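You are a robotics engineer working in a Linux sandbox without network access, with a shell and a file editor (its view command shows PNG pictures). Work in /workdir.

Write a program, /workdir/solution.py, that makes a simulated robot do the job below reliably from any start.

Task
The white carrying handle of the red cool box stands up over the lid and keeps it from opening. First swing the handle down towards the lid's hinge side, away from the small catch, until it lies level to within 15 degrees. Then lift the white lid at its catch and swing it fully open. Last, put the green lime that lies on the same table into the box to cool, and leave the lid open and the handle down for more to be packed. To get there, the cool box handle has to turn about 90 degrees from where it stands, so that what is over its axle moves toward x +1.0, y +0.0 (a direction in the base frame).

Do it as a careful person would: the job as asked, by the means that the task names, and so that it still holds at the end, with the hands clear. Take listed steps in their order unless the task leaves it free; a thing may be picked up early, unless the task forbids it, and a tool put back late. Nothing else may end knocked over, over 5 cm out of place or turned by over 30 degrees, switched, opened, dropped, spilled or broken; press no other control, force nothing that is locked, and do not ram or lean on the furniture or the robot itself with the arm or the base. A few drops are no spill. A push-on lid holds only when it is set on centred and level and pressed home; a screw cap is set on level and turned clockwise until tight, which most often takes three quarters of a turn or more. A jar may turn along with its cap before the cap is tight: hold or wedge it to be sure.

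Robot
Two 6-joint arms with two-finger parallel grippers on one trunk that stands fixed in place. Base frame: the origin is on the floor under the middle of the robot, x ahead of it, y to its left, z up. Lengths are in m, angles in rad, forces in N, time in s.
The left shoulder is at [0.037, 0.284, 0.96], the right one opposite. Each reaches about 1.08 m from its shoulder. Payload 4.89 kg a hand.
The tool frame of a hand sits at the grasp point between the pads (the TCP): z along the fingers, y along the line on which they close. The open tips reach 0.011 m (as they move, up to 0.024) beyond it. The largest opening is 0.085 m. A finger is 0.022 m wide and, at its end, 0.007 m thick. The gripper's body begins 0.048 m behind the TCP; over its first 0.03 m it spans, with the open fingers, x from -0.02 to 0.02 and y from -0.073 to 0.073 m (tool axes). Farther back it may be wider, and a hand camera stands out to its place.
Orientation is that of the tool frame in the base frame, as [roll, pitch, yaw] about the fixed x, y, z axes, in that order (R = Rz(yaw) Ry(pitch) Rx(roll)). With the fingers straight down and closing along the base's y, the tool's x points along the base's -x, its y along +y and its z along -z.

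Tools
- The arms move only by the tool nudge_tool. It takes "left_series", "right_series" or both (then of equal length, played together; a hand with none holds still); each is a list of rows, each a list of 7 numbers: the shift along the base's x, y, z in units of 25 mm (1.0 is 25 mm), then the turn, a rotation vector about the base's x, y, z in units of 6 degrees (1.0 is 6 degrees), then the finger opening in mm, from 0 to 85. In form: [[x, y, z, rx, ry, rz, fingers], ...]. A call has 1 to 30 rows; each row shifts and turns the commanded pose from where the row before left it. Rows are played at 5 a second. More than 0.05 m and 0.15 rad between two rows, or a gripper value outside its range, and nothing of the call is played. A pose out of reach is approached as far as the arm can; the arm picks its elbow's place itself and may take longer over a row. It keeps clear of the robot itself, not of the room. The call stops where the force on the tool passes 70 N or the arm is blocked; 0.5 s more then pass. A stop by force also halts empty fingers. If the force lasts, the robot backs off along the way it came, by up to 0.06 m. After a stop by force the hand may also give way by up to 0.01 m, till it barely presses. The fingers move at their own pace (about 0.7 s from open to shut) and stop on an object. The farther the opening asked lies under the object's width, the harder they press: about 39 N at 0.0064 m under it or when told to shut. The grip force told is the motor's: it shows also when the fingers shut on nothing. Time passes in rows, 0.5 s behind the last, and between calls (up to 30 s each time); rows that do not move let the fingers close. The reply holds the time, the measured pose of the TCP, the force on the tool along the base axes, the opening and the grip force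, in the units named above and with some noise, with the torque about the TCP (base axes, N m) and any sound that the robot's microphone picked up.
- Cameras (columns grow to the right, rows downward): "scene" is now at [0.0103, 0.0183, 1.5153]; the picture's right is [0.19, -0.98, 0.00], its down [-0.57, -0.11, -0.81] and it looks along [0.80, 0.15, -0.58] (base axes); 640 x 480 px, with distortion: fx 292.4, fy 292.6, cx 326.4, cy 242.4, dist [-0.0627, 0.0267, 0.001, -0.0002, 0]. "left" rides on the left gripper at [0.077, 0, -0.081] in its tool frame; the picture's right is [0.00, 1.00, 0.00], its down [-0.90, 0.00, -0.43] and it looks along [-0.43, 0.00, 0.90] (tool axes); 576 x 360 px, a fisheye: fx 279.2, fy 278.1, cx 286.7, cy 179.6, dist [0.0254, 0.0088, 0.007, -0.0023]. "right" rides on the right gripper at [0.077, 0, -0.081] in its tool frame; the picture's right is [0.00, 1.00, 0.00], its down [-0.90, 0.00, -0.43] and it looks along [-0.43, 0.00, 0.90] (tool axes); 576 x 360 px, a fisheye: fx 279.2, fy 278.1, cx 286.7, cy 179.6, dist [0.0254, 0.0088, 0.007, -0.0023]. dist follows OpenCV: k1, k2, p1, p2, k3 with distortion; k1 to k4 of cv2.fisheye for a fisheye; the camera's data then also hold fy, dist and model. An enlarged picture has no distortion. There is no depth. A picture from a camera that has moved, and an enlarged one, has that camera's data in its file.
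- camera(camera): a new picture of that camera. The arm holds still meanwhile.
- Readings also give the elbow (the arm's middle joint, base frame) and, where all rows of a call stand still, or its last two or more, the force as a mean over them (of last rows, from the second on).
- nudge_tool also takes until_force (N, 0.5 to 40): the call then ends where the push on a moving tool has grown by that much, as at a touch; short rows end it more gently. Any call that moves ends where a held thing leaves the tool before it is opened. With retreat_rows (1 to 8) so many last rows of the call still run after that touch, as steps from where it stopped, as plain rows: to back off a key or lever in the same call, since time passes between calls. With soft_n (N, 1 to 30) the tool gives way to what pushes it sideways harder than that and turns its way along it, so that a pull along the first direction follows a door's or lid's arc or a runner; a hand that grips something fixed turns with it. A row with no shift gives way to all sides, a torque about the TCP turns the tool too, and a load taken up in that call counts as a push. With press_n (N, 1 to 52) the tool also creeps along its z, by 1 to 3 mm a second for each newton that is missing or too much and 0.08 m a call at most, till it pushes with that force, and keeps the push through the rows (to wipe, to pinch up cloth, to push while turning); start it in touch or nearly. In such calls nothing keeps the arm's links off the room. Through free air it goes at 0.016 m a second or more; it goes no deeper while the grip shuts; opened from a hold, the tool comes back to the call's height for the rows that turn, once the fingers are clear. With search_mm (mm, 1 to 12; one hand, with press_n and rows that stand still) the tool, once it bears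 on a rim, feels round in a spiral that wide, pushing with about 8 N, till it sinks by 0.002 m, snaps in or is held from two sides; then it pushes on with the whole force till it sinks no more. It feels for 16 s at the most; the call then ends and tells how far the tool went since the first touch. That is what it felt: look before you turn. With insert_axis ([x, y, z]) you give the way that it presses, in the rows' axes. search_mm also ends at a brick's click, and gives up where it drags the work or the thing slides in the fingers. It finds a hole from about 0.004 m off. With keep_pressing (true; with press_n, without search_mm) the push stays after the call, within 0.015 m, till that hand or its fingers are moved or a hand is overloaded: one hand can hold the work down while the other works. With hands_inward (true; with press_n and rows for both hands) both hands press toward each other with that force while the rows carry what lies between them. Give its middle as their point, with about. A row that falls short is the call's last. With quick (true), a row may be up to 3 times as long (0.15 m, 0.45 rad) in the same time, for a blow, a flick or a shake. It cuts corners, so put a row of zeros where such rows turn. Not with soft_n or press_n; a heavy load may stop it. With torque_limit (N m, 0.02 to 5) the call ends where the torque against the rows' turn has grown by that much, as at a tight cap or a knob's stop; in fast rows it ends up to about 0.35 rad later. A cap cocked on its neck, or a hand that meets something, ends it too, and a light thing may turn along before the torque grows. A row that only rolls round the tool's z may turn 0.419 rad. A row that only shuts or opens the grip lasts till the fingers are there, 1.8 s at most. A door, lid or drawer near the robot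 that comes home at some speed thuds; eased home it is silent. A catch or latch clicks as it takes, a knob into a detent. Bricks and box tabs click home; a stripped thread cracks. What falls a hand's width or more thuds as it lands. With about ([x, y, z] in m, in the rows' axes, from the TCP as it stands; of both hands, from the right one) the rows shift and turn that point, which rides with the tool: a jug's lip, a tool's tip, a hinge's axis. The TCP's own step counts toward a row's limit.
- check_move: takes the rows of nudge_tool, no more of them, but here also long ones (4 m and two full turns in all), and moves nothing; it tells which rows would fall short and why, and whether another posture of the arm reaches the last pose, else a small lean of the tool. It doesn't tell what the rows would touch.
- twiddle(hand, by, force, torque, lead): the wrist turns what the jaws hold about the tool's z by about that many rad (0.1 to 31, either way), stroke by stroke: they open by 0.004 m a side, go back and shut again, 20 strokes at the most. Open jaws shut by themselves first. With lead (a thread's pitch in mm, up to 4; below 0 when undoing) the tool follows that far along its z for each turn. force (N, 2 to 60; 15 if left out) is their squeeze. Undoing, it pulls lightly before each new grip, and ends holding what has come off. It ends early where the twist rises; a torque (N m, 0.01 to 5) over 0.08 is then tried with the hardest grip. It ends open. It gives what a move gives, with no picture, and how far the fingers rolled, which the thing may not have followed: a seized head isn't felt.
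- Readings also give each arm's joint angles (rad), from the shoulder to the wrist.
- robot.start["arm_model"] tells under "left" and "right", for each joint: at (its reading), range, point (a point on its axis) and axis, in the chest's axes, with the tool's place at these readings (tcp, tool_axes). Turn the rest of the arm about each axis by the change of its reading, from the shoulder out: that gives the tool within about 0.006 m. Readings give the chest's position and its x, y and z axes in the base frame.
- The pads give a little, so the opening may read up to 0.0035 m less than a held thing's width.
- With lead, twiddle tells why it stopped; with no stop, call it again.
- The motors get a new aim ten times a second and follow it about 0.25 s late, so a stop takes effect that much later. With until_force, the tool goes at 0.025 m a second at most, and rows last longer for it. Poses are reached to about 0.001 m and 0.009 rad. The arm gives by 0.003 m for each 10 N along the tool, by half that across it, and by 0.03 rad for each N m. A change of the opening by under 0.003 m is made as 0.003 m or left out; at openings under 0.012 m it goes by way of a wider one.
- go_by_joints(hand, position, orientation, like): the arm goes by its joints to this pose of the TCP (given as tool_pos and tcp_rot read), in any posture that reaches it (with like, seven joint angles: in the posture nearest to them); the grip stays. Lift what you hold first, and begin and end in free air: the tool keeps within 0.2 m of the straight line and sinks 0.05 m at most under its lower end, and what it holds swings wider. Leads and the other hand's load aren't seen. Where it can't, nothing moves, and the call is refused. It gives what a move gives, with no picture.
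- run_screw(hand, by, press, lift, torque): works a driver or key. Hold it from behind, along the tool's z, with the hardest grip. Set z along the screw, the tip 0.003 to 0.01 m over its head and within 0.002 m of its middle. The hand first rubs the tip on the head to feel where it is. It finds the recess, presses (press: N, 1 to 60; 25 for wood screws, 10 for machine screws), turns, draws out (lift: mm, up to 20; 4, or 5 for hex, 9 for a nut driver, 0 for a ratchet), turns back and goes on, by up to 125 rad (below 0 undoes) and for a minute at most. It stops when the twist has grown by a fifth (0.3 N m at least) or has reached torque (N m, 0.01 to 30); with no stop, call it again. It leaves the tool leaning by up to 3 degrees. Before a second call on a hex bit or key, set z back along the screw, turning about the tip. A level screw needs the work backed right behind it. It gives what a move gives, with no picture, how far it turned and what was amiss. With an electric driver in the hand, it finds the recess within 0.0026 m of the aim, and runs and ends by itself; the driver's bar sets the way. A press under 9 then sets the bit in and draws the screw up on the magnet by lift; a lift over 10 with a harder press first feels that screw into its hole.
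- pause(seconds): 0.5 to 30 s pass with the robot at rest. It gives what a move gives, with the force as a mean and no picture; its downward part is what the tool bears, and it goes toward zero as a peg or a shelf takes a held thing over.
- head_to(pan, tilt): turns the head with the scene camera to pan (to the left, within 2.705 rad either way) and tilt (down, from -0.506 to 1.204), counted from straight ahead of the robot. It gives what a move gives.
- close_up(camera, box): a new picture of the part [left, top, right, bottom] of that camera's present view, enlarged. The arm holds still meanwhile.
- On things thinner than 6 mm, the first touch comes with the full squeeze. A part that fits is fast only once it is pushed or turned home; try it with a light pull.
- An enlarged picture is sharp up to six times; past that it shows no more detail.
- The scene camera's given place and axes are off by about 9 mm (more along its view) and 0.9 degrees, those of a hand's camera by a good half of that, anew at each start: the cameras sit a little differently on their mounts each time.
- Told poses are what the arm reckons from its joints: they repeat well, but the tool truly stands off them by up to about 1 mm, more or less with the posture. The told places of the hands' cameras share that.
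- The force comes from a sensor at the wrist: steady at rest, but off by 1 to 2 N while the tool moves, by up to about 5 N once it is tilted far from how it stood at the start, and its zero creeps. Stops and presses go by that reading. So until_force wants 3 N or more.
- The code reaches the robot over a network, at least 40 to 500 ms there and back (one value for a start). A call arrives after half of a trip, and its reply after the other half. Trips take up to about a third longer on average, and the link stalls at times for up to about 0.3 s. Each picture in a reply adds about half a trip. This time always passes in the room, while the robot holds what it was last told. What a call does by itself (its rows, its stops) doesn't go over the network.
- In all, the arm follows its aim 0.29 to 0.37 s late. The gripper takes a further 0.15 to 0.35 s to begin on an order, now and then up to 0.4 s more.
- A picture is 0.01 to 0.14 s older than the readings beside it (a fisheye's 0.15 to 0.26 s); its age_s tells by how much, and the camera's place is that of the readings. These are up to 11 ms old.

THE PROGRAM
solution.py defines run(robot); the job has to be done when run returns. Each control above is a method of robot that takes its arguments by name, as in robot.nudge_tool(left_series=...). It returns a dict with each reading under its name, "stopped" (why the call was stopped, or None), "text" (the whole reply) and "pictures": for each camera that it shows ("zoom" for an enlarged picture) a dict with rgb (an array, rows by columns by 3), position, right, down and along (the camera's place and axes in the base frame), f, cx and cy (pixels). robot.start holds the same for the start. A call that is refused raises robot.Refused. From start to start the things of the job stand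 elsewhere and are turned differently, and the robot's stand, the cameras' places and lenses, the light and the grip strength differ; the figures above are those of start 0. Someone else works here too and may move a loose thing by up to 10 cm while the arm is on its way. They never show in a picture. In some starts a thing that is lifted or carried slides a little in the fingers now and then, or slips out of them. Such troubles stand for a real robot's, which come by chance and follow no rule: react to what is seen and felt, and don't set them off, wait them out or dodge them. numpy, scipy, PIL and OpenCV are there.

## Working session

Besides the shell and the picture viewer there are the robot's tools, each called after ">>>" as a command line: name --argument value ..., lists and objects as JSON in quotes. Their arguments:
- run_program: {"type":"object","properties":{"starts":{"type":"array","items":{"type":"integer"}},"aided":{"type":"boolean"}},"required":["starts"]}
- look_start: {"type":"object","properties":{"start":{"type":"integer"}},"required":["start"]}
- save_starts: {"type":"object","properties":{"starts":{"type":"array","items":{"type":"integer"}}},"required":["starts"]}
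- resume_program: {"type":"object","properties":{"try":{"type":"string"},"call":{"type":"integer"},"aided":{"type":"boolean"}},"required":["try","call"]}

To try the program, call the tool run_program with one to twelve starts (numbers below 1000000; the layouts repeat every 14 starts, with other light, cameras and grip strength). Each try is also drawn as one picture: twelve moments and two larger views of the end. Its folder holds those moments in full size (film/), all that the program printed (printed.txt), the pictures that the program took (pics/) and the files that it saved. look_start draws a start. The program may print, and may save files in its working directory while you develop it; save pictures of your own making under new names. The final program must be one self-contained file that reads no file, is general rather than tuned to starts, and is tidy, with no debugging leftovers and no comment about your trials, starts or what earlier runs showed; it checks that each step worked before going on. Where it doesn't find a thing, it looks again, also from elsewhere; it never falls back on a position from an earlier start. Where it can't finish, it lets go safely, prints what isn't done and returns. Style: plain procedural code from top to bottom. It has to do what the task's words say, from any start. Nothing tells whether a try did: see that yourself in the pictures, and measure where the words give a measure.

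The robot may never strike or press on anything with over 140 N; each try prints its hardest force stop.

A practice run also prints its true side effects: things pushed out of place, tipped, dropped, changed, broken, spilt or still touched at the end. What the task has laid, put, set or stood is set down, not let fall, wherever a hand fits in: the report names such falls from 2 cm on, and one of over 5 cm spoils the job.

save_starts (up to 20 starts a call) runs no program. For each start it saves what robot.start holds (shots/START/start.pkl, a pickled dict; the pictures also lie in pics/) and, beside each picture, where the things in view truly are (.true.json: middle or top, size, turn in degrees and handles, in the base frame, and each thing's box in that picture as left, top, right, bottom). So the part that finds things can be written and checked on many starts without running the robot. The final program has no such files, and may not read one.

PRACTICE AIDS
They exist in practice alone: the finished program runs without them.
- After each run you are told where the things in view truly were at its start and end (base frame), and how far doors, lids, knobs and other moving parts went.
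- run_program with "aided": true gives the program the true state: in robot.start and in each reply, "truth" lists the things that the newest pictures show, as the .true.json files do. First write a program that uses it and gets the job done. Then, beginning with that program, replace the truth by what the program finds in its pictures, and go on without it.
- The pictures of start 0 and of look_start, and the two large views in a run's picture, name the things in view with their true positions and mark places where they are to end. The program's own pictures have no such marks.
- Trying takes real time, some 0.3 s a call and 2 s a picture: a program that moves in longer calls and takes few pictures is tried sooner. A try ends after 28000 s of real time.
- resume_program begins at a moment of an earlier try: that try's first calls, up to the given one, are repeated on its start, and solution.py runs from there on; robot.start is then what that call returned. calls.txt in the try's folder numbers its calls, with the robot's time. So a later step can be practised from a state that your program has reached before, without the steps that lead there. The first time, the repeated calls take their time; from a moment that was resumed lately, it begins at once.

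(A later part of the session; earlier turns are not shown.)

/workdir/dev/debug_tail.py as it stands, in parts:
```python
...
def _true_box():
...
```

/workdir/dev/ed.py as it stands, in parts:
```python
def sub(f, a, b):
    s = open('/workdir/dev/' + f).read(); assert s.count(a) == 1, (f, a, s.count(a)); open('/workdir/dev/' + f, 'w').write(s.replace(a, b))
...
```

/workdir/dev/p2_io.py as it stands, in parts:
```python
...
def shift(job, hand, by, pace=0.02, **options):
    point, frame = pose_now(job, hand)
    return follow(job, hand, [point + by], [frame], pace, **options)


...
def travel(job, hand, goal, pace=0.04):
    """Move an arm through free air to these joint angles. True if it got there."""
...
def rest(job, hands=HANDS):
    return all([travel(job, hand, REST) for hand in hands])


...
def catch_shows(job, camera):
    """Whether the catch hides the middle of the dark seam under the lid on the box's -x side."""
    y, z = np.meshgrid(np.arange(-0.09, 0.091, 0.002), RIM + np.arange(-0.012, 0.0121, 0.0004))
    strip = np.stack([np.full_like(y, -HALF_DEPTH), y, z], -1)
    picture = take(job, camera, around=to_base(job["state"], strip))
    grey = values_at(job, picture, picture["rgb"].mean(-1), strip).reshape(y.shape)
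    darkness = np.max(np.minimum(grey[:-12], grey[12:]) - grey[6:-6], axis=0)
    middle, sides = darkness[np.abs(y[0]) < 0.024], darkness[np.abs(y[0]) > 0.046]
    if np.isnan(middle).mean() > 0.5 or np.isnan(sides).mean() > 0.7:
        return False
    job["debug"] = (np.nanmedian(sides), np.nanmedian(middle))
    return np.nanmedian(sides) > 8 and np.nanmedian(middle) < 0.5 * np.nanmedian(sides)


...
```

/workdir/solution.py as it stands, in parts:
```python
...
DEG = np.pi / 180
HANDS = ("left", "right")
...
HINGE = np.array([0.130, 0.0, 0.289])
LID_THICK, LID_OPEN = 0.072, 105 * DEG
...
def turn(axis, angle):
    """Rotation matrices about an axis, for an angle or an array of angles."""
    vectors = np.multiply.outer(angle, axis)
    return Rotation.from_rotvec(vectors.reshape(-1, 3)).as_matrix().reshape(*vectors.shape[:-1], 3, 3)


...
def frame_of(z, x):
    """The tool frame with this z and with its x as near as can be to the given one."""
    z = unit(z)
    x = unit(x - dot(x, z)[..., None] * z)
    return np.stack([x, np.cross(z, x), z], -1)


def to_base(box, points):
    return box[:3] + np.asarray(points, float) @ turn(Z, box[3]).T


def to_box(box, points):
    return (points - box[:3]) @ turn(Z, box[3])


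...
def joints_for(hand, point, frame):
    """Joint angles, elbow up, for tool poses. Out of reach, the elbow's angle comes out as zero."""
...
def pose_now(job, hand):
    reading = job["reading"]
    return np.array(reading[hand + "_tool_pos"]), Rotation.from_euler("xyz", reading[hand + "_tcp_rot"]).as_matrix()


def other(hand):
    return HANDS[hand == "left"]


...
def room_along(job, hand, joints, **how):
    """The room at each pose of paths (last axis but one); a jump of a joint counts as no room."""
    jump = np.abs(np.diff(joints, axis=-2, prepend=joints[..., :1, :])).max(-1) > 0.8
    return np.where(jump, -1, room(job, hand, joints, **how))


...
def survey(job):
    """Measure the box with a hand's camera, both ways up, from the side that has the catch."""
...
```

```bash
cd /workdir/dev; cat p3_plans.py p4_steps.py
```

```text
# ---------------------------------------------------------------- the handle

def handle_path(along, finger, twist, last_twist, tilt):
    """Tool poses in the box's frame, with the handle's angle at each.

    The open hand leans, so that one finger is low and one is high, and comes down astride the bar.
    The high finger tips the bar onto the low one and swings across it. The low finger then lowers
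    the bar, which leaves nothing between the bar and the lid's corner.
    """
    # Each step: the handle's angle, the share of the twist, the low tip's depth past the bar and its gap behind it.
    steps = [(0, 1, -0.045, 0.010), (0, 1, 0.044, 0.010), (8, 1, 0.043, 0.005), (19, 1, 0.035, 0),
             (22, 1, 0.014, 0), (23, 0.5, 0.014, 0)]
    steps += [(bar, 0, np.interp(bar, [45, 75], [0.014, 0.022]), 0) for bar in np.linspace(25, 97, 13)]
    steps += [(97, 0, 0.022, 0.012), (97, 0, -0.04, 0.012)]
    bar, twisted, depth, behind = np.array(steps, float).T
    bar = bar * DEG
    lean = turn(Y, tilt * np.clip((bar / DEG - 35) / 62, 0, 1))
    frames = lean @ turn(Z, last_twist + twisted * (twist - last_twist)) @ frame_of(-Z, X) @ turn(X, finger * 21 * DEG)
    corner = AXLE + along * Y + apply(turn(Y, bar), [BAR_HALF_WIDTH, 0, BAR_RADIUS + BAR_HALF_THICK])
    spread = FINGER_HALF * np.abs(dot(frames[..., 0], lean[..., 0])) + FINGER_THICK / 2 * np.abs(dot(frames[..., 1], lean[..., 0]))
    tip = corner + (behind + spread)[:, None] * lean[..., 0] - depth[:, None] * lean[..., 2]
    points = tip - apply(frames, [0, finger * (0.085 + FINGER_THICK) / 2, tip_length(0.085)])
    return points, frames, np.minimum(bar, HANDLE_DOWN)


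def handle_plans(job):
    """Ways to lower the handle that are in reach and clear of everything, the best first."""
    box, plans = job["state"][:4], []
    for hand, along, finger, last, tilt in itertools.product(
            HANDS, (0.0, -0.05, 0.05, -0.1, 0.1), (-1, 1), (0, 12, 24), (32, 24, 16, 8, 0)):
        points, frames, bar = handle_path(along, finger, finger * 48 * DEG, -finger * last * DEG, tilt * DEG)
        points, frames = to_base(box, points), turn(Z, box[3]) @ frames
        joints = joints_for(hand, points, frames)
        if joints[:, 2].min() > JOINT_LOW[2]:
            gap = room_along(job, hand, joints, tips=False, handle=np.pi).min()
            if gap > 0.008:
                merit = tilt + 500 * min(gap, 0.025) - 60 * abs(along) - 0.2 * abs(last) + 10 * min(joints[:, 2].min(), 0.7)
                plans.append((merit, hand, points, frames, (along, finger, last, tilt, gap)))
    return [plan[1:] for plan in sorted(plans, key=lambda plan: -plan[0])]


# ---------------------------------------------------------------- the lid

def fork_pose(camera_side, yaw, pitch, opening, corner):
    """Tool poses in the box's frame for fingers one above the other, by the upper tip's leading corner."""
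    frames = turn(Y, pitch) @ turn(Z, yaw) @ frame_of(X, camera_side * Y)
    edge = -camera_side * np.sign(yaw) * FINGER_HALF
    reach = np.stack(np.broadcast_arrays(edge, camera_side * opening / 2, tip_length(opening)), -1)
    return corner - apply(frames, reach), frames


def lid_path(camera_side, yaw, first_pitch, last_pitch, last_angle):
    """Tool poses in the box's frame, openings and the lid's angles, for a swing with the catch between the fingers.

    The lower finger lifts the catch; past the balance the upper one holds it back.
    """
    lid = np.linspace(0, last_angle, 23)
    pitch = first_pitch + (last_pitch - first_pitch) * lid / LID_OPEN
    lag = lid - pitch
    opening = np.interp(lag, [0, 55 * DEG], [0.020, 0.046])
    out = 0.002 + FINGER_THICK * np.maximum(-np.sin(lag), 0)
    up = CATCH_THICK + (CATCH_OUT - out) * np.tan(np.clip(lag, 0, 60 * DEG)) + 0.004
    corner = HINGE + apply(turn(Y, lid), np.c_[-HINGE[0] - HALF_DEPTH - out, np.zeros_like(lid), up])
    return *fork_pose(camera_side, yaw, pitch, opening, corner), opening, lid


def lid_plans(job):
    """Ways to open the lid that are in reach and clear of everything, the best first."""
    box, plans = job["state"][:4], []
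    for hand, side, yaw, first, last in itertools.product(
            HANDS, (-1, 1), (0, -15, 15, -30, 30, -45, 45), (2, 8, 14), (70, 60, 50, 40, 30)):
        for end in (106, 100, 95, 90, 85):
            points, frames, opening, lid = lid_path(side, yaw * DEG, first * DEG, last * DEG, end * DEG)
            points = np.r_[points[:1] - 0.05 * frames[0, :, 2], points, points[-1:] - 0.04 * frames[-1, :, 2]]
            joints = joints_for(hand, to_base(box, points), turn(Z, box[3]) @ np.r_[frames[:1], frames, frames[-1:]])
            if joints[:, 2].min() > JOINT_LOW[2]:
                gap = room_along(job, hand, joints, opening=0.045, tips=False, lid=np.r_[0, lid, lid[-1]][:, None]).min()
                if gap > 0.008:
                    merit = 2 * end + 0.5 * min(last, 60) - 0.3 * abs(yaw) - first + 500 * min(gap, 0.02) + 10 * min(joints[:, 2].min(), 0.7)
                    plans.append((merit, hand, (side, yaw * DEG, first * DEG, last * DEG, end * DEG), gap))
                break
    return [plan[1:] for plan in sorted(plans, key=lambda plan: -plan[0])]


# ---------------------------------------------------------------- the lime

def grasp_plans(job, hand, middle, heading):
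    """Tool poses across the lime's short axis that have a clear way in along the fingers, with their merits, the best first."""
    choices = np.array(list(itertools.product((0, 180), (0, -15, 15, -30, 30, -60, 60, 90), np.arange(-48, 49, 12), (0, -12, 12))))
    flip, askew, pitch, lean = choices.T * DEG
    frames = turn(Z, heading + flip + askew) @ frame_of(-Z, X) @ turn(Y, pitch) @ turn(X, lean)
    points = middle - LIME_DEPTH * frames[..., 2]
    way_in = points[:, None] - np.array([0.14, 0.07, 0.0])[:, None] * frames[:, None, :, 2]
    joints = joints_for(hand, way_in, frames[:, None])
    gaps = room_along(job, hand, joints).min(-1)
    effort = np.abs(joints[:, 0] - joints_now(job, hand)).sum(-1) + 20 * np.maximum(0.6 - joints[..., 2].min(-1), 0)
    merits = 600 * np.minimum(gaps, 0.03) - np.abs(choices) @ [0, 0.4, 0.15, 0.4] - 2 * effort
    return [(merits[k], points[k], frames[k]) for k in np.argsort(-merits) if gaps[k] > 0.008]


def carrying_pose(box, stance):
    """Tool poses for stances: the lime's place in the box's frame, then two leans and the roll of the tool."""
    lean_x, lean_y, roll = np.moveaxis(stance[..., 3:], -1, 0)
    frames = turn(X, lean_x) @ turn(Y, lean_y) @ turn(Z, roll) @ frame_of(-Z, X)
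    return to_base(box, stance[..., :3]) - LIME_DEPTH * frames[..., 2], frames


def best_stance(job, hand, usual, spread, merit_of, rounds):
    """Search round a stance for the best one over the box's floor. Returns its merit, the stance and its room."""
    random, middle, width = np.random.default_rng(0), usual, np.array(spread)
    for _ in range(rounds):
        stances = middle + width * random.normal(size=(160, 6))
        stances[:, :3] = np.clip(stances[:, :3], [-0.07, -0.12, FLOOR + LIME_RADIUS - 0.005], [0.07, 0.12, 1])
        joints = joints_for(hand, *carrying_pose(job["state"][:4], stances))
        gaps = room(job, hand, joints, LIME_RELEASE)
        merits = merit_of(stances, gaps) + 0.02 * np.minimum(joints[:, 2], 0.5)
        best = np.argsort(-merits)[:16]
        middle, width = stances[best].mean(0), 0.35 * width + 0.8 * stances[best].std(0)
    return merits[best[0]], stances[best[0]], gaps[best[0]]


def lowering_plan(job, hand):
    """Tool poses from over the open box down to its floor, or as near to it as the arm clears the rim; or None.

    The box is about as deep as the hand is long, so the way is built level by level from the bottom up.
    """
    def deep(stances, gaps):
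        return 4 * np.minimum(gaps - RIM_GAP, 0) + 0.3 * np.minimum(gaps, 0.02) - stances[:, 2]

    def roomy(stances, gaps):
        return np.minimum(gaps, 0.03) - 0.001 * np.sum(((stances - way[-1]) / [0.008, 0.008, 1, 0.04, 0.04, 0.06]) ** 2, -1)

    guesses = [np.array([-0.03, y, 0.07, lean, 0.2, roll * DEG])
               for (y, lean), roll in itertools.product(((0.02, -0.25), (-0.07, 0.0), (0.02, 0.25)), (0, 120, 240))]
    bottoms = [best_stance(job, hand, guess, [0.03, 0.04, 0.02, 0.15, 0.15, 0.8], deep, 16) for guess in guesses]
    for _, bottom, gap in sorted(bottoms, key=lambda found: -found[0])[:4]:
        way, gaps = [bottom], [gap]
        for height in np.r_[np.arange(bottom[2] + 0.02, RIM + 0.06, 0.02), RIM + 0.08]:
            _, stance, gap = best_stance(job, hand, np.r_[way[-1][:2], height, way[-1][3:]], [0.008, 0.008, 0, 0.04, 0.04, 0.06], roomy, 5)
            way, gaps = way + [stance], gaps + [gap]
        job["debug"] = (np.array(way[::-1]), np.array(gaps[::-1]), bottom[2])
        if min(gaps) > RIM_GAP - 0.001 and bottom[2] < FLOOR + LIME_RADIUS + 0.035:
            return carrying_pose(job["state"][:4], np.array(way[::-1]))
    return None


# ---------------------------------------------------------------- the box's steps

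def find_box(job):
    """Place the box roughly, turning the head until it shows. Its x stays on the side where it was."""
    pan, tilt = job["robot"].start["head pan, tilt"]
    ahead = job["state"][3]
    for aside, down in ((0, 0), (0, 0.3), (0.6, 0.1), (-0.6, 0.1), (1.2, 0.1), (-1.2, 0.1)):
        job["reading"] = job["robot"].head_to(pan=pan + aside, tilt=min(tilt + down, 1.2))
        picture = take(job, "scene")
        if guess_box(job, picture):
            job["state"][3] = ahead + (job["state"][3] - ahead + np.pi / 2) % np.pi - np.pi / 2
            fit_box(job, [picture] + [take(job, hand) for hand in HANDS])
            return True
    return False


def survey(job):
    """Measure the box with a hand's camera, both ways up, from the side that has the catch."""
    if not (find_box(job) and rest(job)):
        return False
    front = np.array([-HALF_DEPTH, 0, 0.2])
    for _ in range(2):
        hand = look_at(job, to_base(job["state"], front), eyes_round(job, front, np.pi, 0.32, (35, 45, 25, 55)))
        if hand:
            picture = take(job, hand)
            if (fit_box(job, [picture, take(job, "scene")], slack=0.01) or 0) < 0.7:
                return False
            if job["catch known"] or catch_shows(job, hand):
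                job["catch known"] = True
                eyes = eyes_round(job, front, np.pi, 0.32, (35, 45, 25, 55))
                hand = look_at(job, to_base(job["state"], front), eyes, [hand], unlike=np.array(picture["right"]))
                return not hand or (fit_box(job, [take(job, hand)]) or 0) > 0.7
        if not job["catch known"]:
            job["state"][3] += np.pi
    return False


def box_moved(job, hand):
    """Whether the head's and the idle hand's cameras show the box elsewhere than it was measured."""
    trial = dict(job)
    share = fit_box(trial, [take(job, "scene"), take(job, other(hand))], slack=0.05)
    if share is None:
        return False
    change = (trial["state"] - job["state"])[[0, 1, 3]] * [1, 1, HALF_LENGTH]
    doubt = np.sqrt(np.diag(trial["spread"])[[0, 1, 3]]) * [1, 1, HALF_LENGTH]
    job["debug"] = (share, change, doubt)
    return share < 0.5 or np.any(np.abs(change) > 0.005 + 3 * doubt)


def handle_is_down(job):
    """Look at one of the box's ends, and then at the other, for the handle's leg."""
    for side in sorted((-1, 1), key=lambda side: to_base(job["state"], [0, side * HALF_LENGTH, 0])[1]):
        end = np.array([0, side * HALF_LENGTH, AXLE[2]])
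        hand = look_at(job, to_base(job["state"], end), eyes_round(job, end, side * np.pi / 2, 0.25, (25, 35, 45)))
        if hand and handle_lies_level(job, take(job, hand)):
            return True
    return False


def lower_handle(job, attempt):
    """Tip the handle over toward the hinge, let it down on a finger and see that it lies level."""
    if attempt and handle_is_down(job):
        job["handle"] = HANDLE_DOWN
        return True
    for hand, points, frames, *info in handle_plans(job)[attempt:][:12:2]:
        print("handle plan", hand, info)
        if rest(job) and travel(job, hand, joints_for(hand, points[0], frames[0])) and in_reach(job, hand, points, frames):
            if box_moved(job, hand):
                return False
            if not follow(job, hand, points, frames, until_force=12):
                draw_back(job, hand, 0.07)
            if rest(job) and handle_is_down(job):
                job["handle"] = HANDLE_DOWN
            break
    return job["handle"] == HANDLE_DOWN


def feel_catch(job, hand, way):
    """Touch the lid's front and then the catch's top, and put the box's pose right by that. False if one is missed."""
    ahead = turn(Z, job["state"][3]) @ X
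    point, frame = fork_pose(*way[:3], FORK_WIDE, [-HALF_DEPTH - 0.002, 0, HINGE[2] + CATCH_THICK])
    touching = to_base(job["state"], point)
    if not follow(job, hand, [touching - 0.008 * ahead + 0.008 * Z], [turn(Z, job["state"][3]) @ frame], 0.01, until_force=5):
        return False
    if shift(job, hand, 0.02 * ahead, 0.002, until_force=3.5):
        return False
    shift(job, hand, -0.002 * ahead)
    if shift(job, hand, -0.018 * Z, 0.002, until_force=3.5):
        return False
    error = pose_now(job, hand)[0] - touching
    print("touch error", error @ ahead, error[2])
    job["state"][:3] += (error @ ahead) * ahead + error[2] * Z
    job["spread"][2], job["spread"][:, 2] = 0, 0
    job["spread"][2, 2] = 0.0005**2
    return True


def swing_lid(job, hand, way):
    """Swing the lid open with the catch between the fingers. If it resists, ease it shut again."""
    points, frames, openings, _ = lid_path(*way)
    points, frames = to_base(job["state"], points), turn(Z, job["state"][3]) @ frames
    if follow(job, hand, points, frames, openings=openings, until_force=14):
        job["lid"], job["opening"][hand] = LID_OPEN, openings[-1]
    else:
        back = slice(np.argmin(np.linalg.norm(points - pose_now(job, hand)[0], axis=1)), None, -1)
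        follow(job, hand, points[back], frames[back], openings=openings[back], until_force=25)


def open_lid(job, attempt):
    """Open the lid by its catch and see that it stays open."""
    for hand, way, *info in lid_plans(job)[attempt:][:24:4]:
        print("lid plan", hand, np.round(way, 2), info)
        points, frames = lid_path(*way)[:2]
        points, frames = to_base(job["state"], points), turn(Z, job["state"][3]) @ frames
        before = joints_for(hand, points[0] - 0.05 * frames[0, :, 2], frames[0])
        if rest(job) and travel(job, hand, before) and in_reach(job, hand, points, frames):
            if box_moved(job, hand):
                return False
            set_fingers(job, hand, FORK_WIDE)
            if feel_catch(job, hand, way):
                swing_lid(job, hand, way)
            draw_back(job, hand, 0.045)
            rest(job)
            set_fingers(job, hand, 0.085)
            job["lid"] = LID_OPEN if any(rim_shows(job, take(job, camera)) for camera in CAMERAS) else 0.0
            break
    return job["lid"] == LID_OPEN
```

```bash
cd /workdir/dev; cat p5_lime.py p9_run.py debug_tail.py brief.sh ed.py x.sh
```

```text
# ---------------------------------------------------------------- the lime's steps

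def look_down_at(job, spot, height):
    """A hand camera's picture of a spot from about this high above it, or None."""
    toward_robot = unit(-spot * [1, 1, 0])
    eyes = spot + height * np.array([Z + share * toward_robot + aside * np.cross(Z, toward_robot)
                                     for share in (0, 0.1, 0.3, 0.6) for aside in (0, 0.2, -0.2)])
    hand = look_at(job, spot, eyes)
    return hand and take(job, hand)


def lime_in_box(job, picture):
    lime = picture and see_lime(job, picture, job["state"][2] + FLOOR + LIME_RADIUS)
    return bool(lime) and oblong_distance(*to_box(job["state"], lime[0])[:2], 0.09, 0.145, 0.02) < 0


def find_lime(job):
    """The lime's middle and heading on the table, looking all round the box if need be; or None."""
    around = to_base(job["state"], [[0, -0.35, 0], [-0.25, 0, 0], [0, 0.35, 0], [0.25, -0.3, 0], [0.25, 0.3, 0], [0, -0.6, 0]])
    pictures = itertools.chain((take(job, camera) for camera in CAMERAS[::-1]), (look_down_at(job, spot, 0.45) for spot in around))
    for picture in pictures:
        lime = picture and see_lime(job, picture, job["state"][2] + LIME_RADIUS)
        if lime and oblong_distance(*to_box(job["state"], lime[0])[:2], 0.12, 0.177, 0.03) > 0:
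            return lime
    return None


def grip_lime(job, hand):
    """Close by small steps until the fingers press lightly, as a full squeeze crushes a lime. False if they are empty."""
    while job["reading"][hand + "_grasp_force"] < LIME_GRIP:
        if job["opening"][hand] < 0.034:
            return False
        set_fingers(job, hand, min(job["opening"][hand] - 0.0032, 0.056))
    return True


def hover_over(job, ways, lime):
    """Bring a hand over the lime, by preference the one that reaches deeper into the box. Returns that hand, or None."""
    plans = [(merit - 1200 * ways[hand][0][-1, 2], hand, point, frame)
             for hand in HANDS if ways[hand] for merit, point, frame in grasp_plans(job, hand, *lime)[:15:3]]
    for _, hand, point, frame in sorted(plans, key=lambda plan: -plan[0]):
        if rest(job, [other(hand)]) and travel(job, hand, joints_for(hand, point - 0.14 * frame[:, 2], frame)):
            return hand
    return None


def pick_lime(job, ways):
    """Take the lime, looking again on the way in, since it may be moved. Returns the hand that holds it, or None."""
    lime = None
    for tries in range(10):
        lime = lime or (rest(job) and find_lime(job))
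        hand = lime and hover_over(job, ways, lime)
        if not hand:
            return None
        frame = pose_now(job, hand)[1]
        for back in (0.06, 0.0, None):
            settle(job)
            expected, lime = lime, see_lime(job, take(job, hand), job["state"][2] + LIME_RADIUS, near=lime[0])
            if not lime or np.linalg.norm(lime[0] - expected[0]) > 0.012:
                break
            if back == 0.06 and abs(np.sin(lime[1] - expected[1])) > 0.25 + 0.1 * tries:
                break
            if back is None:
                if grip_lime(job, hand):
                    job["taken"] = (hand, *pose_now(job, hand))
                    return hand
                set_fingers(job, hand, 0.085)
            elif not follow(job, hand, [lime[0] - (LIME_DEPTH + back) * frame[:, 2]], [frame], until_force=8):
                break
        if back != 0.06:
            draw_back(job, hand, 0.08)
    return None


def set_lime_down(job, hand, points, frames):
    """Carry the lime over the box, lower it as far as it goes, let go there and come back up."""
    draw_back(job, hand, 0.06, 0.01)
    if not (grip_lime(job, hand) and travel(job, hand, joints_for(hand, points[0], frames[0]), 0.025)):
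        return
    if not grip_lime(job, hand) or box_moved(job, hand) or not in_reach(job, hand, points, frames):
        return
    if follow(job, hand, points[:-2], frames[:-2], until_force=8):
        follow(job, hand, points[-2:], frames[-2:], 0.003, until_force=3.5)
    point = pose_now(job, hand)[0]
    print("release", point[2] - points[-1, 2], to_box(job["state"], point))
    if point[2] < job["state"][2] + FLOOR + LIME_RADIUS + LIME_DEPTH + 0.04:
        set_fingers(job, hand, LIME_RELEASE)
        job["taken"] = None
    above = points[:, 2] > min(point[2] + 0.003, points[1, 2])
    follow(job, hand, points[above][::-1], frames[above][::-1], 0.015)


def let_go(job):
    """Set the lime back where it was taken if a hand still has it, then open the hands and draw them clear."""
    if job["taken"] and grip_lime(job, job["taken"][0]):
        hand, point, frame = job["taken"]
        if not travel(job, hand, joints_for(hand, point - 0.06 * frame[:, 2], frame), 0.025):
            return
        follow(job, hand, [point], [frame], 0.004, until_force=4)
        set_fingers(job, hand, 0.085)
        draw_back(job, hand, 0.08)
    job["taken"] = None
    rest(job)
    for hand in HANDS:
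        if job["opening"][hand] < 0.085:
            set_fingers(job, hand, 0.085)


def put_lime_in(job, attempt):
    """Put the lime into the box and see that it lies there."""
    ways = {hand: lowering_plan(job, hand) for hand in HANDS}
    print("depths", {h: ways[h][0][-1, 2] - job["state"][2] - FLOOR - LIME_RADIUS - LIME_DEPTH for h in HANDS if ways[h]})
    hand = pick_lime(job, ways)
    if hand:
        set_lime_down(job, hand, *ways[hand])
        if not job["taken"] and lime_in_box(job, take(job, hand)):
            return True
        let_go(job)
    return not job["taken"] and lime_in_box(job, look_down_at(job, to_base(job["state"], [0, 0, FLOOR]), 0.45))


# ---------------------------------------------------------------- the job

def run(robot):
    job = {"robot": robot, "reading": robot.start, "state": np.zeros(22), "spread": np.eye(22), "catch known": False,
           "handle": 0.0, "lid": 0.0, "opening": dict.fromkeys(HANDS, 0.085), "taken": None}
    to_do = [(lower_handle, "swing the handle down"), (open_lid, "open the lid"), (put_lime_in, "put the lime into the box")]
    measured, attempt = False, 0
    while to_do and attempt < 5:
        try:
            measured = measured or survey(job)
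            done = measured and rest(job) and to_do[0][0](job, attempt)
            let_go(job)
        except robot.Refused as refusal:
            print("Refused:", refusal)
            done = False
        to_do, measured, attempt = (to_do[1:], True, 0) if done else (to_do, False, attempt + 1)
    print("Not done: " + ", ".join(name for _, name in to_do) + "." if to_do else "Done.")


# ======== practice logging only
import time as _time, pickle as _pickle
np.set_printoptions(precision=4, suppress=True, linewidth=200)
_seen = {}


def _note(r):
    t = r.get("truth") if isinstance(r, dict) else None
    if t:
        for th in (t["things"] if isinstance(t, dict) else t):
            _seen[th["name"]] = th


def _true_box():
    if "cool box handle" not in _seen or "cool box lid" not in _seen:
        return None
    c = np.array(_seen["cool box handle"]["pivot"])[:2]
    if "_yaw" not in _seen:
        d = np.array(_seen["cool box lid"]["pivot"])[:2] - np.array(_seen["cool box lid"]["handles"][0])[:2]
        _seen["_yaw"] = np.arctan2(d[1], d[0])
    return np.array([c[0], c[1], 0.75, _seen["_yaw"]])


class _Logged:
    def __init__(self, robot):
        self.robot, self.start, self.n = robot, robot.start, 0
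        self.Refused = robot.Refused
        _note(robot.start)
        _true_box()

    def __getattr__(self, name):
        def call(**kw):
            r = getattr(self.robot, name)(**kw)
            _note(r)
            if name == "check_move":
                if "fall short" in r["text"]:
                    print("   check_move:", r["text"][:200])
            elif name == "nudge_tool":
                hand = "left" if "left_series" in kw else "right"
                print("   t %.1f %s rows %d %s pos %s F %s w %s g %s %s %s" % (r["time"], hand, len(kw[hand + "_series"]), {k: v for k, v in kw.items() if "series" not in k} or "", r[hand + "_tool_pos"], r[hand + "_contact_force"], r[hand + "_gripper_width"], r[hand + "_grasp_force"], (r["stopped"] or "")[:90], [l for l in r["text"].split("\n") if l.strip() and not l.startswith(("time", "left_", "right_", "chest", "head pan", "stopped in", "right joints allow", "left joints allow"))] or ""))
            return r
        return call


def _wrap(name):
    inner = globals()[name]

    def outer(job, *a, **kw):
        job["debug"] = None
        t = _time.process_time()
        out = inner(job, *a, **kw)
        extra = ""
        if name in ("fit_box", "guess_box") and _true_box() is not None:
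            e = job["state"][:4] - _true_box()
            e[3] = (e[3] + np.pi / 2) % np.pi - np.pi / 2
            extra = "err(mm, box axes) %s yaw %.2f deg, sd %s" % ((e[:3] @ turn(Z, job["state"][3]) * 1000).round(1), e[3] / DEG, (np.sqrt(np.diag(job["spread"]))[:3] * 1000).round(1))
        if name == "see_lime" and out is not None and "lime" in _seen:
            extra = "err(mm) %s heading %.0f" % (((out[0] - _seen["lime"]["centre"]) * 1000).round(1), (out[1] / DEG - _seen["lime"]["yaw"] + 90) % 180 - 90)
        parts = {k: _seen[k].get("now") for k in _seen if k != "_yaw" and "now" in _seen[k]} if name in ("handle_lies_level", "rim_shows", "box_moved") else ""
        print("%s -> %s %s %s %s (%.1fs)" % (name, out, extra, str(job.get("debug") if job.get("debug") is not None else "").replace("np.float64", "").replace("np.float32", "").replace("np.int64", "").replace("array", "").replace(", dtype=float32", ""), parts, _time.process_time() - t))
        return out
    globals()[name] = outer


for _name in ("fit_box", "guess_box", "catch_shows", "handle_lies_level", "rim_shows", "see_lime", "box_moved", "look_at"):
    _wrap(_name)
_run = run


def run(robot):
    _run(_Logged(robot))

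#!/bin/bash
# the notable lines of a run's log
for r in "$@"; do echo "== $r"; grep -vE "^   t .*g [0-9.]+ +$|^look_at -> (left|right)" $r/printed.txt | sed -E 's/^(see_lime -> )\(array\([^)]*\), np.float64\([^)]*\)\)/\1/; s/the force on the tool changed by as much as was asked.*the /FORCE /; s/\{.cool box handle.: ([-0-9.]+), .cool box lid.: ([-0-9.]+)\}/[h \1 l \2]/' | cut -c1-${W:-190}; done
def sub(f, a, b):
    s = open('/workdir/dev/' + f).read(); assert s.count(a) == 1, (f, a, s.count(a)); open('/workdir/dev/' + f, 'w').write(s.replace(a, b))
def between(f, a, b, new):
    s = open('/workdir/dev/' + f).read(); i = s.index(a); j = s.index(b, i) if b else len(s); open('/workdir/dev/' + f, 'w').write(s[:i] + new + s[j:])
#!/bin/bash
# build an experiment: library + given file as run()
cd /workdir/dev
cat p[1-5]_*.py $1 > ../solution.py
```

```bash
cd /workdir; ls runs; dev/brief.sh runs/015_start9 runs/015_start11 | cut -c1-220
```

```text
002_start0
003_start0
004_start0
005_start0
007_start0
008_start0
009_start0
010_start0
011_start0
012_start0
013_start0
014_start0
015_start0
015_start11
015_start4
015_start9
== runs/015_start9
guess_box -> True err(mm, box axes) [-9.1 -7.1 13. ] yaw 0.39 deg, sd [50. 50. 50.]   (0.3s)
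fit_box -> 0.993421052631579 err(mm, box axes) [-9.7 -0.7 13.3] yaw 0.00 deg, sd [3.  2.9 3.7]   (0.2s)
fit_box -> 0.9928057553956835 err(mm, box axes) [-8.1 -1.4 10.5] yaw 0.10 deg, sd [2.4 2.4 2.5]   (0.1s)
catch_shows -> True  ((92.00392), (5.2296524))  (0.0s)
fit_box -> 1.0 err(mm, box axes) [-4.6 -1.4 11.9] yaw 0.02 deg, sd [1.5 0.5 2.1]   (0.1s)
handle plan left [(-0.05, 1, 0, 8, np.float64(0.016069542440204462))]
fit_box -> 0.9508196721311475 err(mm, box axes) [-2.2 -3.1  8.8] yaw -0.00 deg, sd [1.4 1.4 1.8]   (0.2s)
box_moved -> False  ((0.9508196721311475), ([ 0.0024, -0.0018, -0.0001]), ([0.0014, 0.0014, 0.001 ])) [h 0.0 l -0.0] (0.2s)
   t 50.5 left rows 23 {'until_force': 12} pos [0.7824, 0.1968, 0.9722] F [-0.3, -0.2, -0.6] w 0.0852 g 0.0 stopped in row 19 (left hand): FORCE  
handle_lies_level -> True  (([0., 0., 0., 0., 0., 0., 0., 0., 0., 0., 0., 0.]), ([1., 1., 1., 1., 1., 1., 1., 1., 1., 1., 1., 1.])) [h -96.0 l -0.0] (0.0s)
lid plan left [-1.    0.    0.14  1.05  1.85] [np.float64(0.018776484363817875)]
fit_box -> 0.9151785714285714 err(mm, box axes) [-2.2 -3.   9.2] yaw -0.54 deg, sd [1.6 1.5 1.9]   (0.1s)
box_moved -> False  ((0.9151785714285714), ([-0.0017, -0.0017, -0.0018]), ([0.0016, 0.0015, 0.0013])) [h -96.0 l -0.0] (0.2s)
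   t 87.2 left rows 11 {'until_force': 3.5} pos [0.4321, 0.2176, 1.055] F [0.6, -5.6, 1.4] w 0.0344 g 0.0 stopped in row 10 (left hand): FORCE  
rim_shows -> False  ((0), (32), 32) [h -96.0 l -0.0] (0.0s)
rim_shows -> False  ((0), (28), 32) [h -96.0 l -0.0] (0.0s)
rim_shows -> False  ((0), (20), 32) [h -96.0 l -0.0] (0.0s)
guess_box -> True err(mm, box axes) [-5.1 -1.6 11.9] yaw -0.35 deg, sd [50.  50.   2.1]   (0.3s)
fit_box -> 0.9424778761061947 err(mm, box axes) [-2.3 -2.5  8.8] yaw -0.45 deg, sd [1.1 1.1 1.8]   (0.2s)
fit_box -> 1.0 err(mm, box axes) [-2.6 -0.8  8.7] yaw -0.45 deg, sd [1.2 0.7 1.8]   (0.1s)
fit_box -> 1.0 err(mm, box axes) [-2.5 -1.1  8.8] yaw -0.50 deg, sd [1.2 0.5 1.8]   (0.1s)
lid plan left [1.   0.   0.14 1.05 1.85] [np.float64(0.010813625229304347)]
   check_move: left hand would fall short: row 24 (row 24: the arm would meet the robot's body; short by 0.004 m and 0.017 rad; no clear posture reaches the last pose from here; it does with
lid plan left [1.   0.   0.14 1.22 1.85] [np.float64(0.010813625229304347)]
   check_move: left hand would fall short: row 24 (row 24: the arm would meet the robot's body; short by 0.004 m and 0.017 rad; no clear posture reaches the last pose from here; it does with
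lid plan left [1.   0.   0.14 0.87 1.85] [np.float64(0.010813625229304347)]
   check_move: left hand would fall short: row 24 (row 24: the arm would meet the robot's body; short by 0.004 m and 0.017 rad; no clear posture reaches the last pose from here; it does with
lid plan right [1.   0.79 0.03 1.05 1.85] [np.float64(0.01906890078714759)]
fit_box -> 0.96 err(mm, box axes) [-1.7 -2.   8.8] yaw -0.48 deg, sd [1.1 1.1 1.7]   (0.1s)
box_moved -> False  ((0.96), ([ 0.0008, -0.0009,  0.    ]), ([0.0011, 0.0011, 0.0009])) [h -96.0 l -0.0] (0.2s)
   t 138.4 right rows 10 {'until_force': 3.5} pos [0.4302, 0.211, 1.0502] F [1.5, -1.7, -3.6] w 0.034 g 0.1 stopped in row 9 (right hand): FORCE  
rim_shows -> False  ((0), (32), 32) [h -96.0 l -0.0] (0.0s)
rim_shows -> False  ((0), (28), 32) [h -96.0 l -0.0] (0.0s)
rim_shows -> False  ((0), (21), 32) [h -96.0 l -0.0] (0.0s)
guess_box -> True err(mm, box axes) [-2.7 -2.2  8.8] yaw -0.28 deg, sd [50.  50.   1.8]   (0.3s)
fit_box -> 0.9537444933920705 err(mm, box axes) [-2.1 -2.5  8.3] yaw -0.24 deg, sd [1.  0.9 1.7]   (0.2s)
fit_box -> 0.9964028776978417 err(mm, box axes) [-2.4 -1.8  8.3] yaw -0.25 deg, sd [1.2 0.6 1.6]   (0.1s)
fit_box -> 1.0 err(mm, box axes) [-2.4 -1.9  8.3] yaw -0.28 deg, sd [1.1 0.5 1.6]   (0.1s)
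lid plan left [-1.    0.    0.24  1.05  1.85] [np.float64(0.031089533496861582)]
fit_box -> 0.9244444444444444 err(mm, box axes) [-2.  -2.4  8.3] yaw -0.32 deg, sd [1.2 1.  1.6]   (0.1s)
box_moved -> False  ((0.9244444444444444), ([ 0.0004, -0.0006, -0.0001]), ([0.0012, 0.001 , 0.0012])) [h -96.0 l -0.0] (0.1s)
   t 185.9 left rows 10 {'until_force': 3.5} pos [0.4291, 0.2169, 1.0552] F [-1.2, -5.1, 0.3] w 0.0336 g 0.0 stopped in row 10 (left hand): FORCE  
   t 189.7 left rows 10 {'until_force': 3.5} pos [0.4269, 0.2174, 1.0385] F [1.1, -4.9, 2.8] w 0.0344 g 0.3 stopped in row 10 (left hand): FORCE  
touch error 0.0045111116384854745 -0.008341417021692665
rim_shows -> True  ((24), (8), 32) [h -96.0 l 105.0] (0.0s)
depths {'left': np.float64(-0.0055110628118839634), 'right': np.float64(0.02040015368711201)}
see_lime ->  err(mm) [-2.5  1.4  0.5] heading -3 [((-2.15), ([ 0.474, -0.197,  0.773]), ([0.051, 0.061]), (0.67)), ((-1.44), ([ 0.474, -0.196,  0.773]), ([0.043, 0.056]), (1.28))]  (0.0s)
see_lime ->  err(mm) [-1.3 -4.2  0.5] heading -7 [((-2.56), ([ 0.476, -0.201,  0.773]), ([0.053, 0.06 ]), (0.84)), ((-2.6), ([ 0.475, -0.202,  0.773]), ([0.052, 0.059]), (0.62)), ((-2.61), (
see_lime ->  err(mm) [-0.8 -3.5  0.5] heading -8 [((-2.93), ([ 0.475, -0.202,  0.773]), ([0.052, 0.058]), (0.6)), ((-2.78), ([ 0.475, -0.202,  0.773]), ([0.051, 0.057]), (0.52)), ((-2.8), ([
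see_lime ->  err(mm) [-1.6 -4.7  0.5] heading -6 [((-3.07), ([ 0.474, -0.203,  0.773]), ([0.05 , 0.055]), (0.48)), ((-2.88), ([ 0.474, -0.203,  0.773]), ([0.049, 0.054]), (0.47)), ((-2.51), 
fit_box -> 0.9381107491856677 err(mm, box axes) [ 2.3 -0.4  0.4] yaw -0.29 deg, sd [0.7 1.1 0.5]   (0.2s)
box_moved -> False  ((0.9381107491856677), ([ 0.0002,  0.0015, -0.0001]), ([0.0007, 0.0011, 0.001 ])) [h -96.0 l 105.0] (0.2s)
   t 282.0 left rows 15 {'until_force': 3.5} pos [0.5534, 0.1647, 0.8141] F [-0.4, 1.0, -1.0] w 0.046 g 5.7 stopped in row 13 (left hand): FORCE  
release 0.01113177574049673 [-0.028  -0.0493  0.0641]
see_lime ->  err(mm) [ 0.8 -0.2  0.5] heading -1 [((-2.88), ([0.554, 0.174, 0.8  ]), ([0.045, 0.056]), (0.32)), ((-2.47), ([0.554, 0.173, 0.8  ]), ([0.043, 0.055]), (0.53)), ((-2.06), ([0.55
Done.
== runs/015_start11
guess_box -> True err(mm, box axes) [-5.4 -1.8 11.1] yaw -0.55 deg, sd [50. 50. 50.]   (0.4s)
fit_box -> 0.9607390300230947 err(mm, box axes) [-3.6 -0.4  5.5] yaw 0.00 deg, sd [2.9 2.7 4.1]   (0.2s)
fit_box -> 0.9884169884169884 err(mm, box axes) [-2.7  1.4  5.6] yaw 0.05 deg, sd [2.5 2.3 2.4]   (0.1s)
catch_shows -> True  ((137.63574), (5.3916016))  (0.0s)
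fit_box -> 1.0 err(mm, box axes) [-1.9 -0.7  6.2] yaw 0.03 deg, sd [1.1 0.9 1.8]   (0.1s)
handle plan right [(-0.1, -1, 12, 32, np.float64(0.017614190460621154))]
fit_box -> 0.9834983498349835 err(mm, box axes) [-2.  -1.6  5.9] yaw -0.05 deg, sd [1.1 1.1 1.7]   (0.2s)
box_moved -> False  ((0.9834983498349835), ([-0.0004, -0.0008, -0.0003]), ([0.0011, 0.0011, 0.0007])) [h 0.0 l -0.0] (0.2s)
handle_lies_level -> True  (([0., 0., 0., 0., 0., 0., 0., 0., 0., 0., 0., 0.]), ([1., 1., 1., 1., 1., 1., 1., 1., 1., 1., 1., 1.])) [h -96.0 l -0.0] (0.0s)
lid plan right [1.   0.79 0.14 1.22 1.85] [np.float64(0.009746174153038661)]
fit_box -> 0.9806763285024155 err(mm, box axes) [-2.5 -2.1  5.8] yaw -0.40 deg, sd [1.1 1.1 1.7]   (0.1s)
box_moved -> False  ((0.9806763285024155), ([-0.0021, -0.0011, -0.0014]), ([0.0011, 0.0011, 0.0008])) [h -96.0 l -0.0] (0.2s)
   t 89.5 right rows 10 {'until_force': 3.5} pos [0.3581, 0.2079, 1.0501] F [-1.6, 5.1, -3.4] w 0.0337 g 0.1 stopped in row 9 (right hand): FORCE  
   t 93.3 right rows 10 {'until_force': 3.5} pos [0.3564, 0.2087, 1.0353] F [-1.2, 4.7, -1.9] w 0.034 g 0.8 stopped in row 10 (right hand): FORCE 
touch error 0.002781117553807147 -0.006887220961916851
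rim_shows -> True  ((32), (0), 32) [h -96.0 l 105.0] (0.0s)
depths {'left': np.float64(-0.005361438507807684), 'right': np.float64(0.009648057988749348)}
see_lime ->  err(mm) [-2.7  1.2 -0.2] heading 7 [((-2.06), ([ 0.606, -0.181,  0.773]), ([0.053, 0.062]), (0.94)), ((-2.38), ([ 0.605, -0.181,  0.773]), ([0.048, 0.058]), (0.52))]  (0.0s)
see_lime ->  err(mm) [-1.6 -1.3 -0.2] heading -4 [((-2.78), ([ 0.606, -0.183,  0.773]), ([0.053, 0.058]), (0.7)), ((-2.71), ([ 0.606, -0.183,  0.773]), ([0.051, 0.057]), (0.57)), ((-2.54), (
see_lime ->  err(mm) [-1.7 -1.9 -0.2] heading -2 [((-2.81), ([ 0.606, -0.184,  0.773]), ([0.052, 0.058]), (0.67)), ((-2.71), ([ 0.606, -0.184,  0.773]), ([0.051, 0.056]), (0.57)), ((-2.63), 
see_lime ->  err(mm) [-1.9 -2.8 -0.2] heading 7 [((-2.96), ([ 0.606, -0.185,  0.773]), ([0.051, 0.054]), (0.47)), ((-2.83), ([ 0.606, -0.185,  0.773]), ([0.05 , 0.053]), (0.37)), ((-2.65), (
fit_box -> 0.9868852459016394 err(mm, box axes) [ 0.3 -0.9 -0.5] yaw -0.40 deg, sd [0.8 1.  0.5]   (0.1s)
box_moved -> False  ((0.9868852459016394), ([-0.0016, -0.    , -0.0014]), ([0.0008, 0.001 , 0.0007])) [h -96.0 l 105.0] (0.2s)
release -0.0009563810422259511 [-0.0261 -0.0174  0.0672]
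see_lime ->  err(mm) [-1.1 -1.3  0.8] heading -7 [((-2.89), ([0.471, 0.138, 0.8  ]), ([0.045, 0.053]), (0.29)), ((-2.49), ([0.471, 0.138, 0.8  ]), ([0.043, 0.051]), (0.49)), ((-1.88), ([0.47
Done.
```

```bash
cd /workdir; cat dev/t_shape.py dev/truth.py; ls runs/015_start9 runs/015_start9/pics | head -80; cat dev/t_vis.py
```

```text
from fit import *; from truth import *
import pickle, os
np.set_printoptions(precision=4, suppress=True, linewidth=200)
ids = sorted(int(x) for x in os.listdir('../shots'))
data = []
for i in ids:
    s = pickle.load(open(f'../shots/{i}/start.pkl', 'rb')); box = truth(i)[0]
    for c in ('scene', 'left', 'right'):
        pic = s['pictures'][c]; pts, _ = red_outline(pic, 80)
        if len(pts) > 30: data.append((i, c, box, pic, rays(pic, pts) @ axes(pic).T))
s0 = np.array([0.11, 0.167, 0.03, 0.004, 0.125, 0.182, 0.03, 0.255, 0.128, 0.185, 0.03])
sig = {'scene': np.array([0.005] * 2 + [0.008] + [0.009] * 3), 'left': np.array([0.003] * 3 + [0.005] * 3)}; sig['right'] = sig['left']
free = [0, 1, 2, 3, 4, 5, 6, 7, 10]
def rob(r): return np.sign(r) * np.sqrt(np.log1p((r / 0.7)**2)) * 0.6
def res(x):
    s = s0.copy(); s[free] = x[:len(free)]; shp = shape(s); out = []
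    for k, (i, c, box, pic, loc) in enumerate(data):
        m = x[len(free) + 6 * k:len(free) + 6 * k + 6]
        out += [rob(misfit(box, pic, loc, m * sig[c], shp)), m]
    return np.concatenate(out)
from scipy.sparse import lil_matrix
N = sum(len(d[4]) + 6 for d in data); S = lil_matrix((N, len(free) + 6 * len(data))); o = 0
for k, d in enumerate(data):
    n = len(d[4]) + 6; S[o:o + n, :len(free)] = 1; S[o:o + n, len(free) + 6 * k:len(free) + 6 * k + 6] = 1; o += n
x0 = np.r_[s0[free], np.zeros(6 * len(data))]
for k, (i, c, box, pic, loc) in enumerate(data):
    x0[len(free) + 6 * k:len(free) + 6 * k + 6] = least_squares(lambda m: np.r_[misfit(box, pic, loc, m * sig[c], shape(s0)) * 0.5, m], np.zeros(6), loss='soft_l1').x
r = least_squares(res, x0, jac_sparsity=S, x_scale=np.r_[np.full(len(free), 0.003), np.ones(6 * len(data))], max_nfev=60)
s = s0.copy(); s[free] = r.x[:len(free)]; print(s)
M = r.x[len(free):].reshape(-1, 6)
for c in sig:
    m = np.array([M[k] * sig[c] for k, d in enumerate(data) if d[1] == c]); print(c, len(m), 'mean', m.mean(0), 'sd', m.std(0))
    print(np.round([np.median(np.abs(misfit(d[2], d[3], d[4], M[k] * sig[c], shape(s)))) for k, d in enumerate(data) if d[1] == c], 2))
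import json, numpy as np
def truth(i):
    seen = {}
    for c in ['scene', 'left', 'right']:
        for th in json.load(open(f'/workdir/shots/{i}/pics/000_{c}.true.json'))['things']:
            seen.setdefault(th['name'], th)
    return parse(seen)
def parse(seen):
    c = np.array(seen['cool box handle']['pivot'])[:2]
    d = np.array(seen['cool box lid']['pivot'])[:2] - np.array(seen['cool box lid']['handles'][0])[:2]
    lime = seen.get('lime')
    return np.array([c[0], c[1], 0.75, np.arctan2(d[1], d[0])]), (np.array(lime['centre']) if lime else None), (np.radians(lime['yaw']) if lime else None)
runs/015_start9:
calls.txt
film
film.png
pics
printed.txt
solution.py

runs/015_start9/pics:
000_left.json
000_left.png
000_right.json
000_right.png
000_scene.json
000_scene.png
002_scene.json
002_scene.png
003_left.json
003_left.png
004_right.json
004_right.png
013_left.json
013_left.png
014_scene.json
014_scene.png
015_left.json
015_left.png
016_zoom.json
016_zoom.png
021_left.json
021_left.png
029_scene.json
029_scene.png
030_right.json
030_right.png
044_right.json
044_right.png
053_scene.json
053_scene.png
054_right.json
054_right.png
070_scene.json
070_scene.png
071_left.json
071_left.png
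072_right.json
072_right.png
074_scene.json
074_scene.png
075_left.json
075_left.png
076_right.json
076_right.png
080_left.json
080_left.png
081_scene.json
081_scene.png
086_left.json
086_left.png
098_scene.json
098_scene.png
099_left.json
099_left.png
114_scene.json
114_scene.png
115_left.json
115_left.png
116_right.json
116_right.png
118_scene.json
118_scene.png
119_left.json
119_left.png
120_right.json
120_right.png
124_left.json
124_left.png
125_scene.json
125_scene.png
129_left.json
for f in ('p1_model.py', 'p2_io.py'): exec(open(f).read())
from truth import truth
import time, pickle, os
np.set_printoptions(precision=3, suppress=True, linewidth=200)
for i in sorted(int(x) for x in os.listdir('../shots')):
    s = pickle.load(open(f'../shots/{i}/start.pkl', 'rb')); box, lime, ly = truth(i)
    job = {"state": np.zeros(22), "spread": np.eye(22), "lid": 0, "handle": 0, "reading": s}
    pics = [dict(s["pictures"][c], camera=c) for c in CAMERAS]
    t = time.time(); ok = guess_box(job, pics[0]); t1 = time.time() - t
    g = job["state"][:4] - box
    t = time.time(); q = fit_box(job, pics); t2 = time.time() - t
    e = job["state"][:4] - box; e[3] = (e[3] + np.pi / 2) % np.pi - np.pi / 2
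    L = [see_lime(job, p, job["state"][2] + LIME_RADIUS) for p in (pics[2], pics[0])]
    print(i, ok, g[:3], '%.1f %.1f q %.2f' % (t1, t2, q), e, np.sqrt(np.diag(job["spread"]))[:3], [None if l is None else np.r_[(l[0] - lime)[:2], (l[1] - ly + np.pi / 2) % np.pi - np.pi / 2] for l in L], len(job["debug"]))
```

```bash
cd /workdir/dev; python3 - <<'EOF'
from ed import *
sub('p2_io.py', 'np.nanmedian(middle) < 0.5 * np.nanmedian(sides)', 'np.nanmedian(middle) < 0.75 * np.nanmedian(sides)')
EOF
cat > e8.py <<'EOF'


def run(robot):
    job = {"robot": robot, "reading": robot.start, "state": np.zeros(22), "spread": np.eye(22), "catch known": False,
           "handle": 0.0, "lid": 0.0, "opening": dict.fromkeys(HANDS, 0.085), "taken": None}
    import pickle
    views = []
    inner = globals()["red_outline"]
    def logged(job, picture):
        lines = inner(job, picture)
        views.append(({k: v for k, v in picture.items() if k != "rgb"}, lines))
        return lines
    globals()["red_outline"] = logged
    print("survey", survey(job))
    pickle.dump((views, _true_box(), job["state"], job["spread"]), open("views.pkl", "wb"))
    box = job["state"][:4]
    for x, y in ((-0.085, 0.0), (-0.095, 0.09)):
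        best = None
        for hand, roll in itertools.product(HANDS, (180, 150, 210)):
            frame = turn(Z, box[3] + roll * DEG) @ frame_of(-Z, X)
            points = to_base(box, [[x, y, HINGE[2] + LID_THICK + 0.011 + d] for d in (0.03, -0.01)])
            gap = room_along(job, hand, joints_for(hand, points, np.array([frame, frame])), tips=False)
            print(hand, roll, gap)
            if best is None or gap[0] > best[0] + 0.003:
                best = (gap[0], hand, points, frame)
        _, hand, points, frame = best
        if best[0] > 0.004 and rest(job, [other(hand)]) and travel(job, hand, joints_for(hand, points[0], frame)):
            shift(job, hand, -0.05 * Z, 0.002, until_force=3.5)
            print("TOUCH", x, y, pose_now(job, hand)[0][2] - 0.75 - 0.011, to_box(_true_box(), pose_now(job, hand)[0]))
            shift(job, hand, 0.04 * Z)
EOF
./x.sh e8.py; cat debug_tail.py >> ../solution.py
```

```text
(no output)
```

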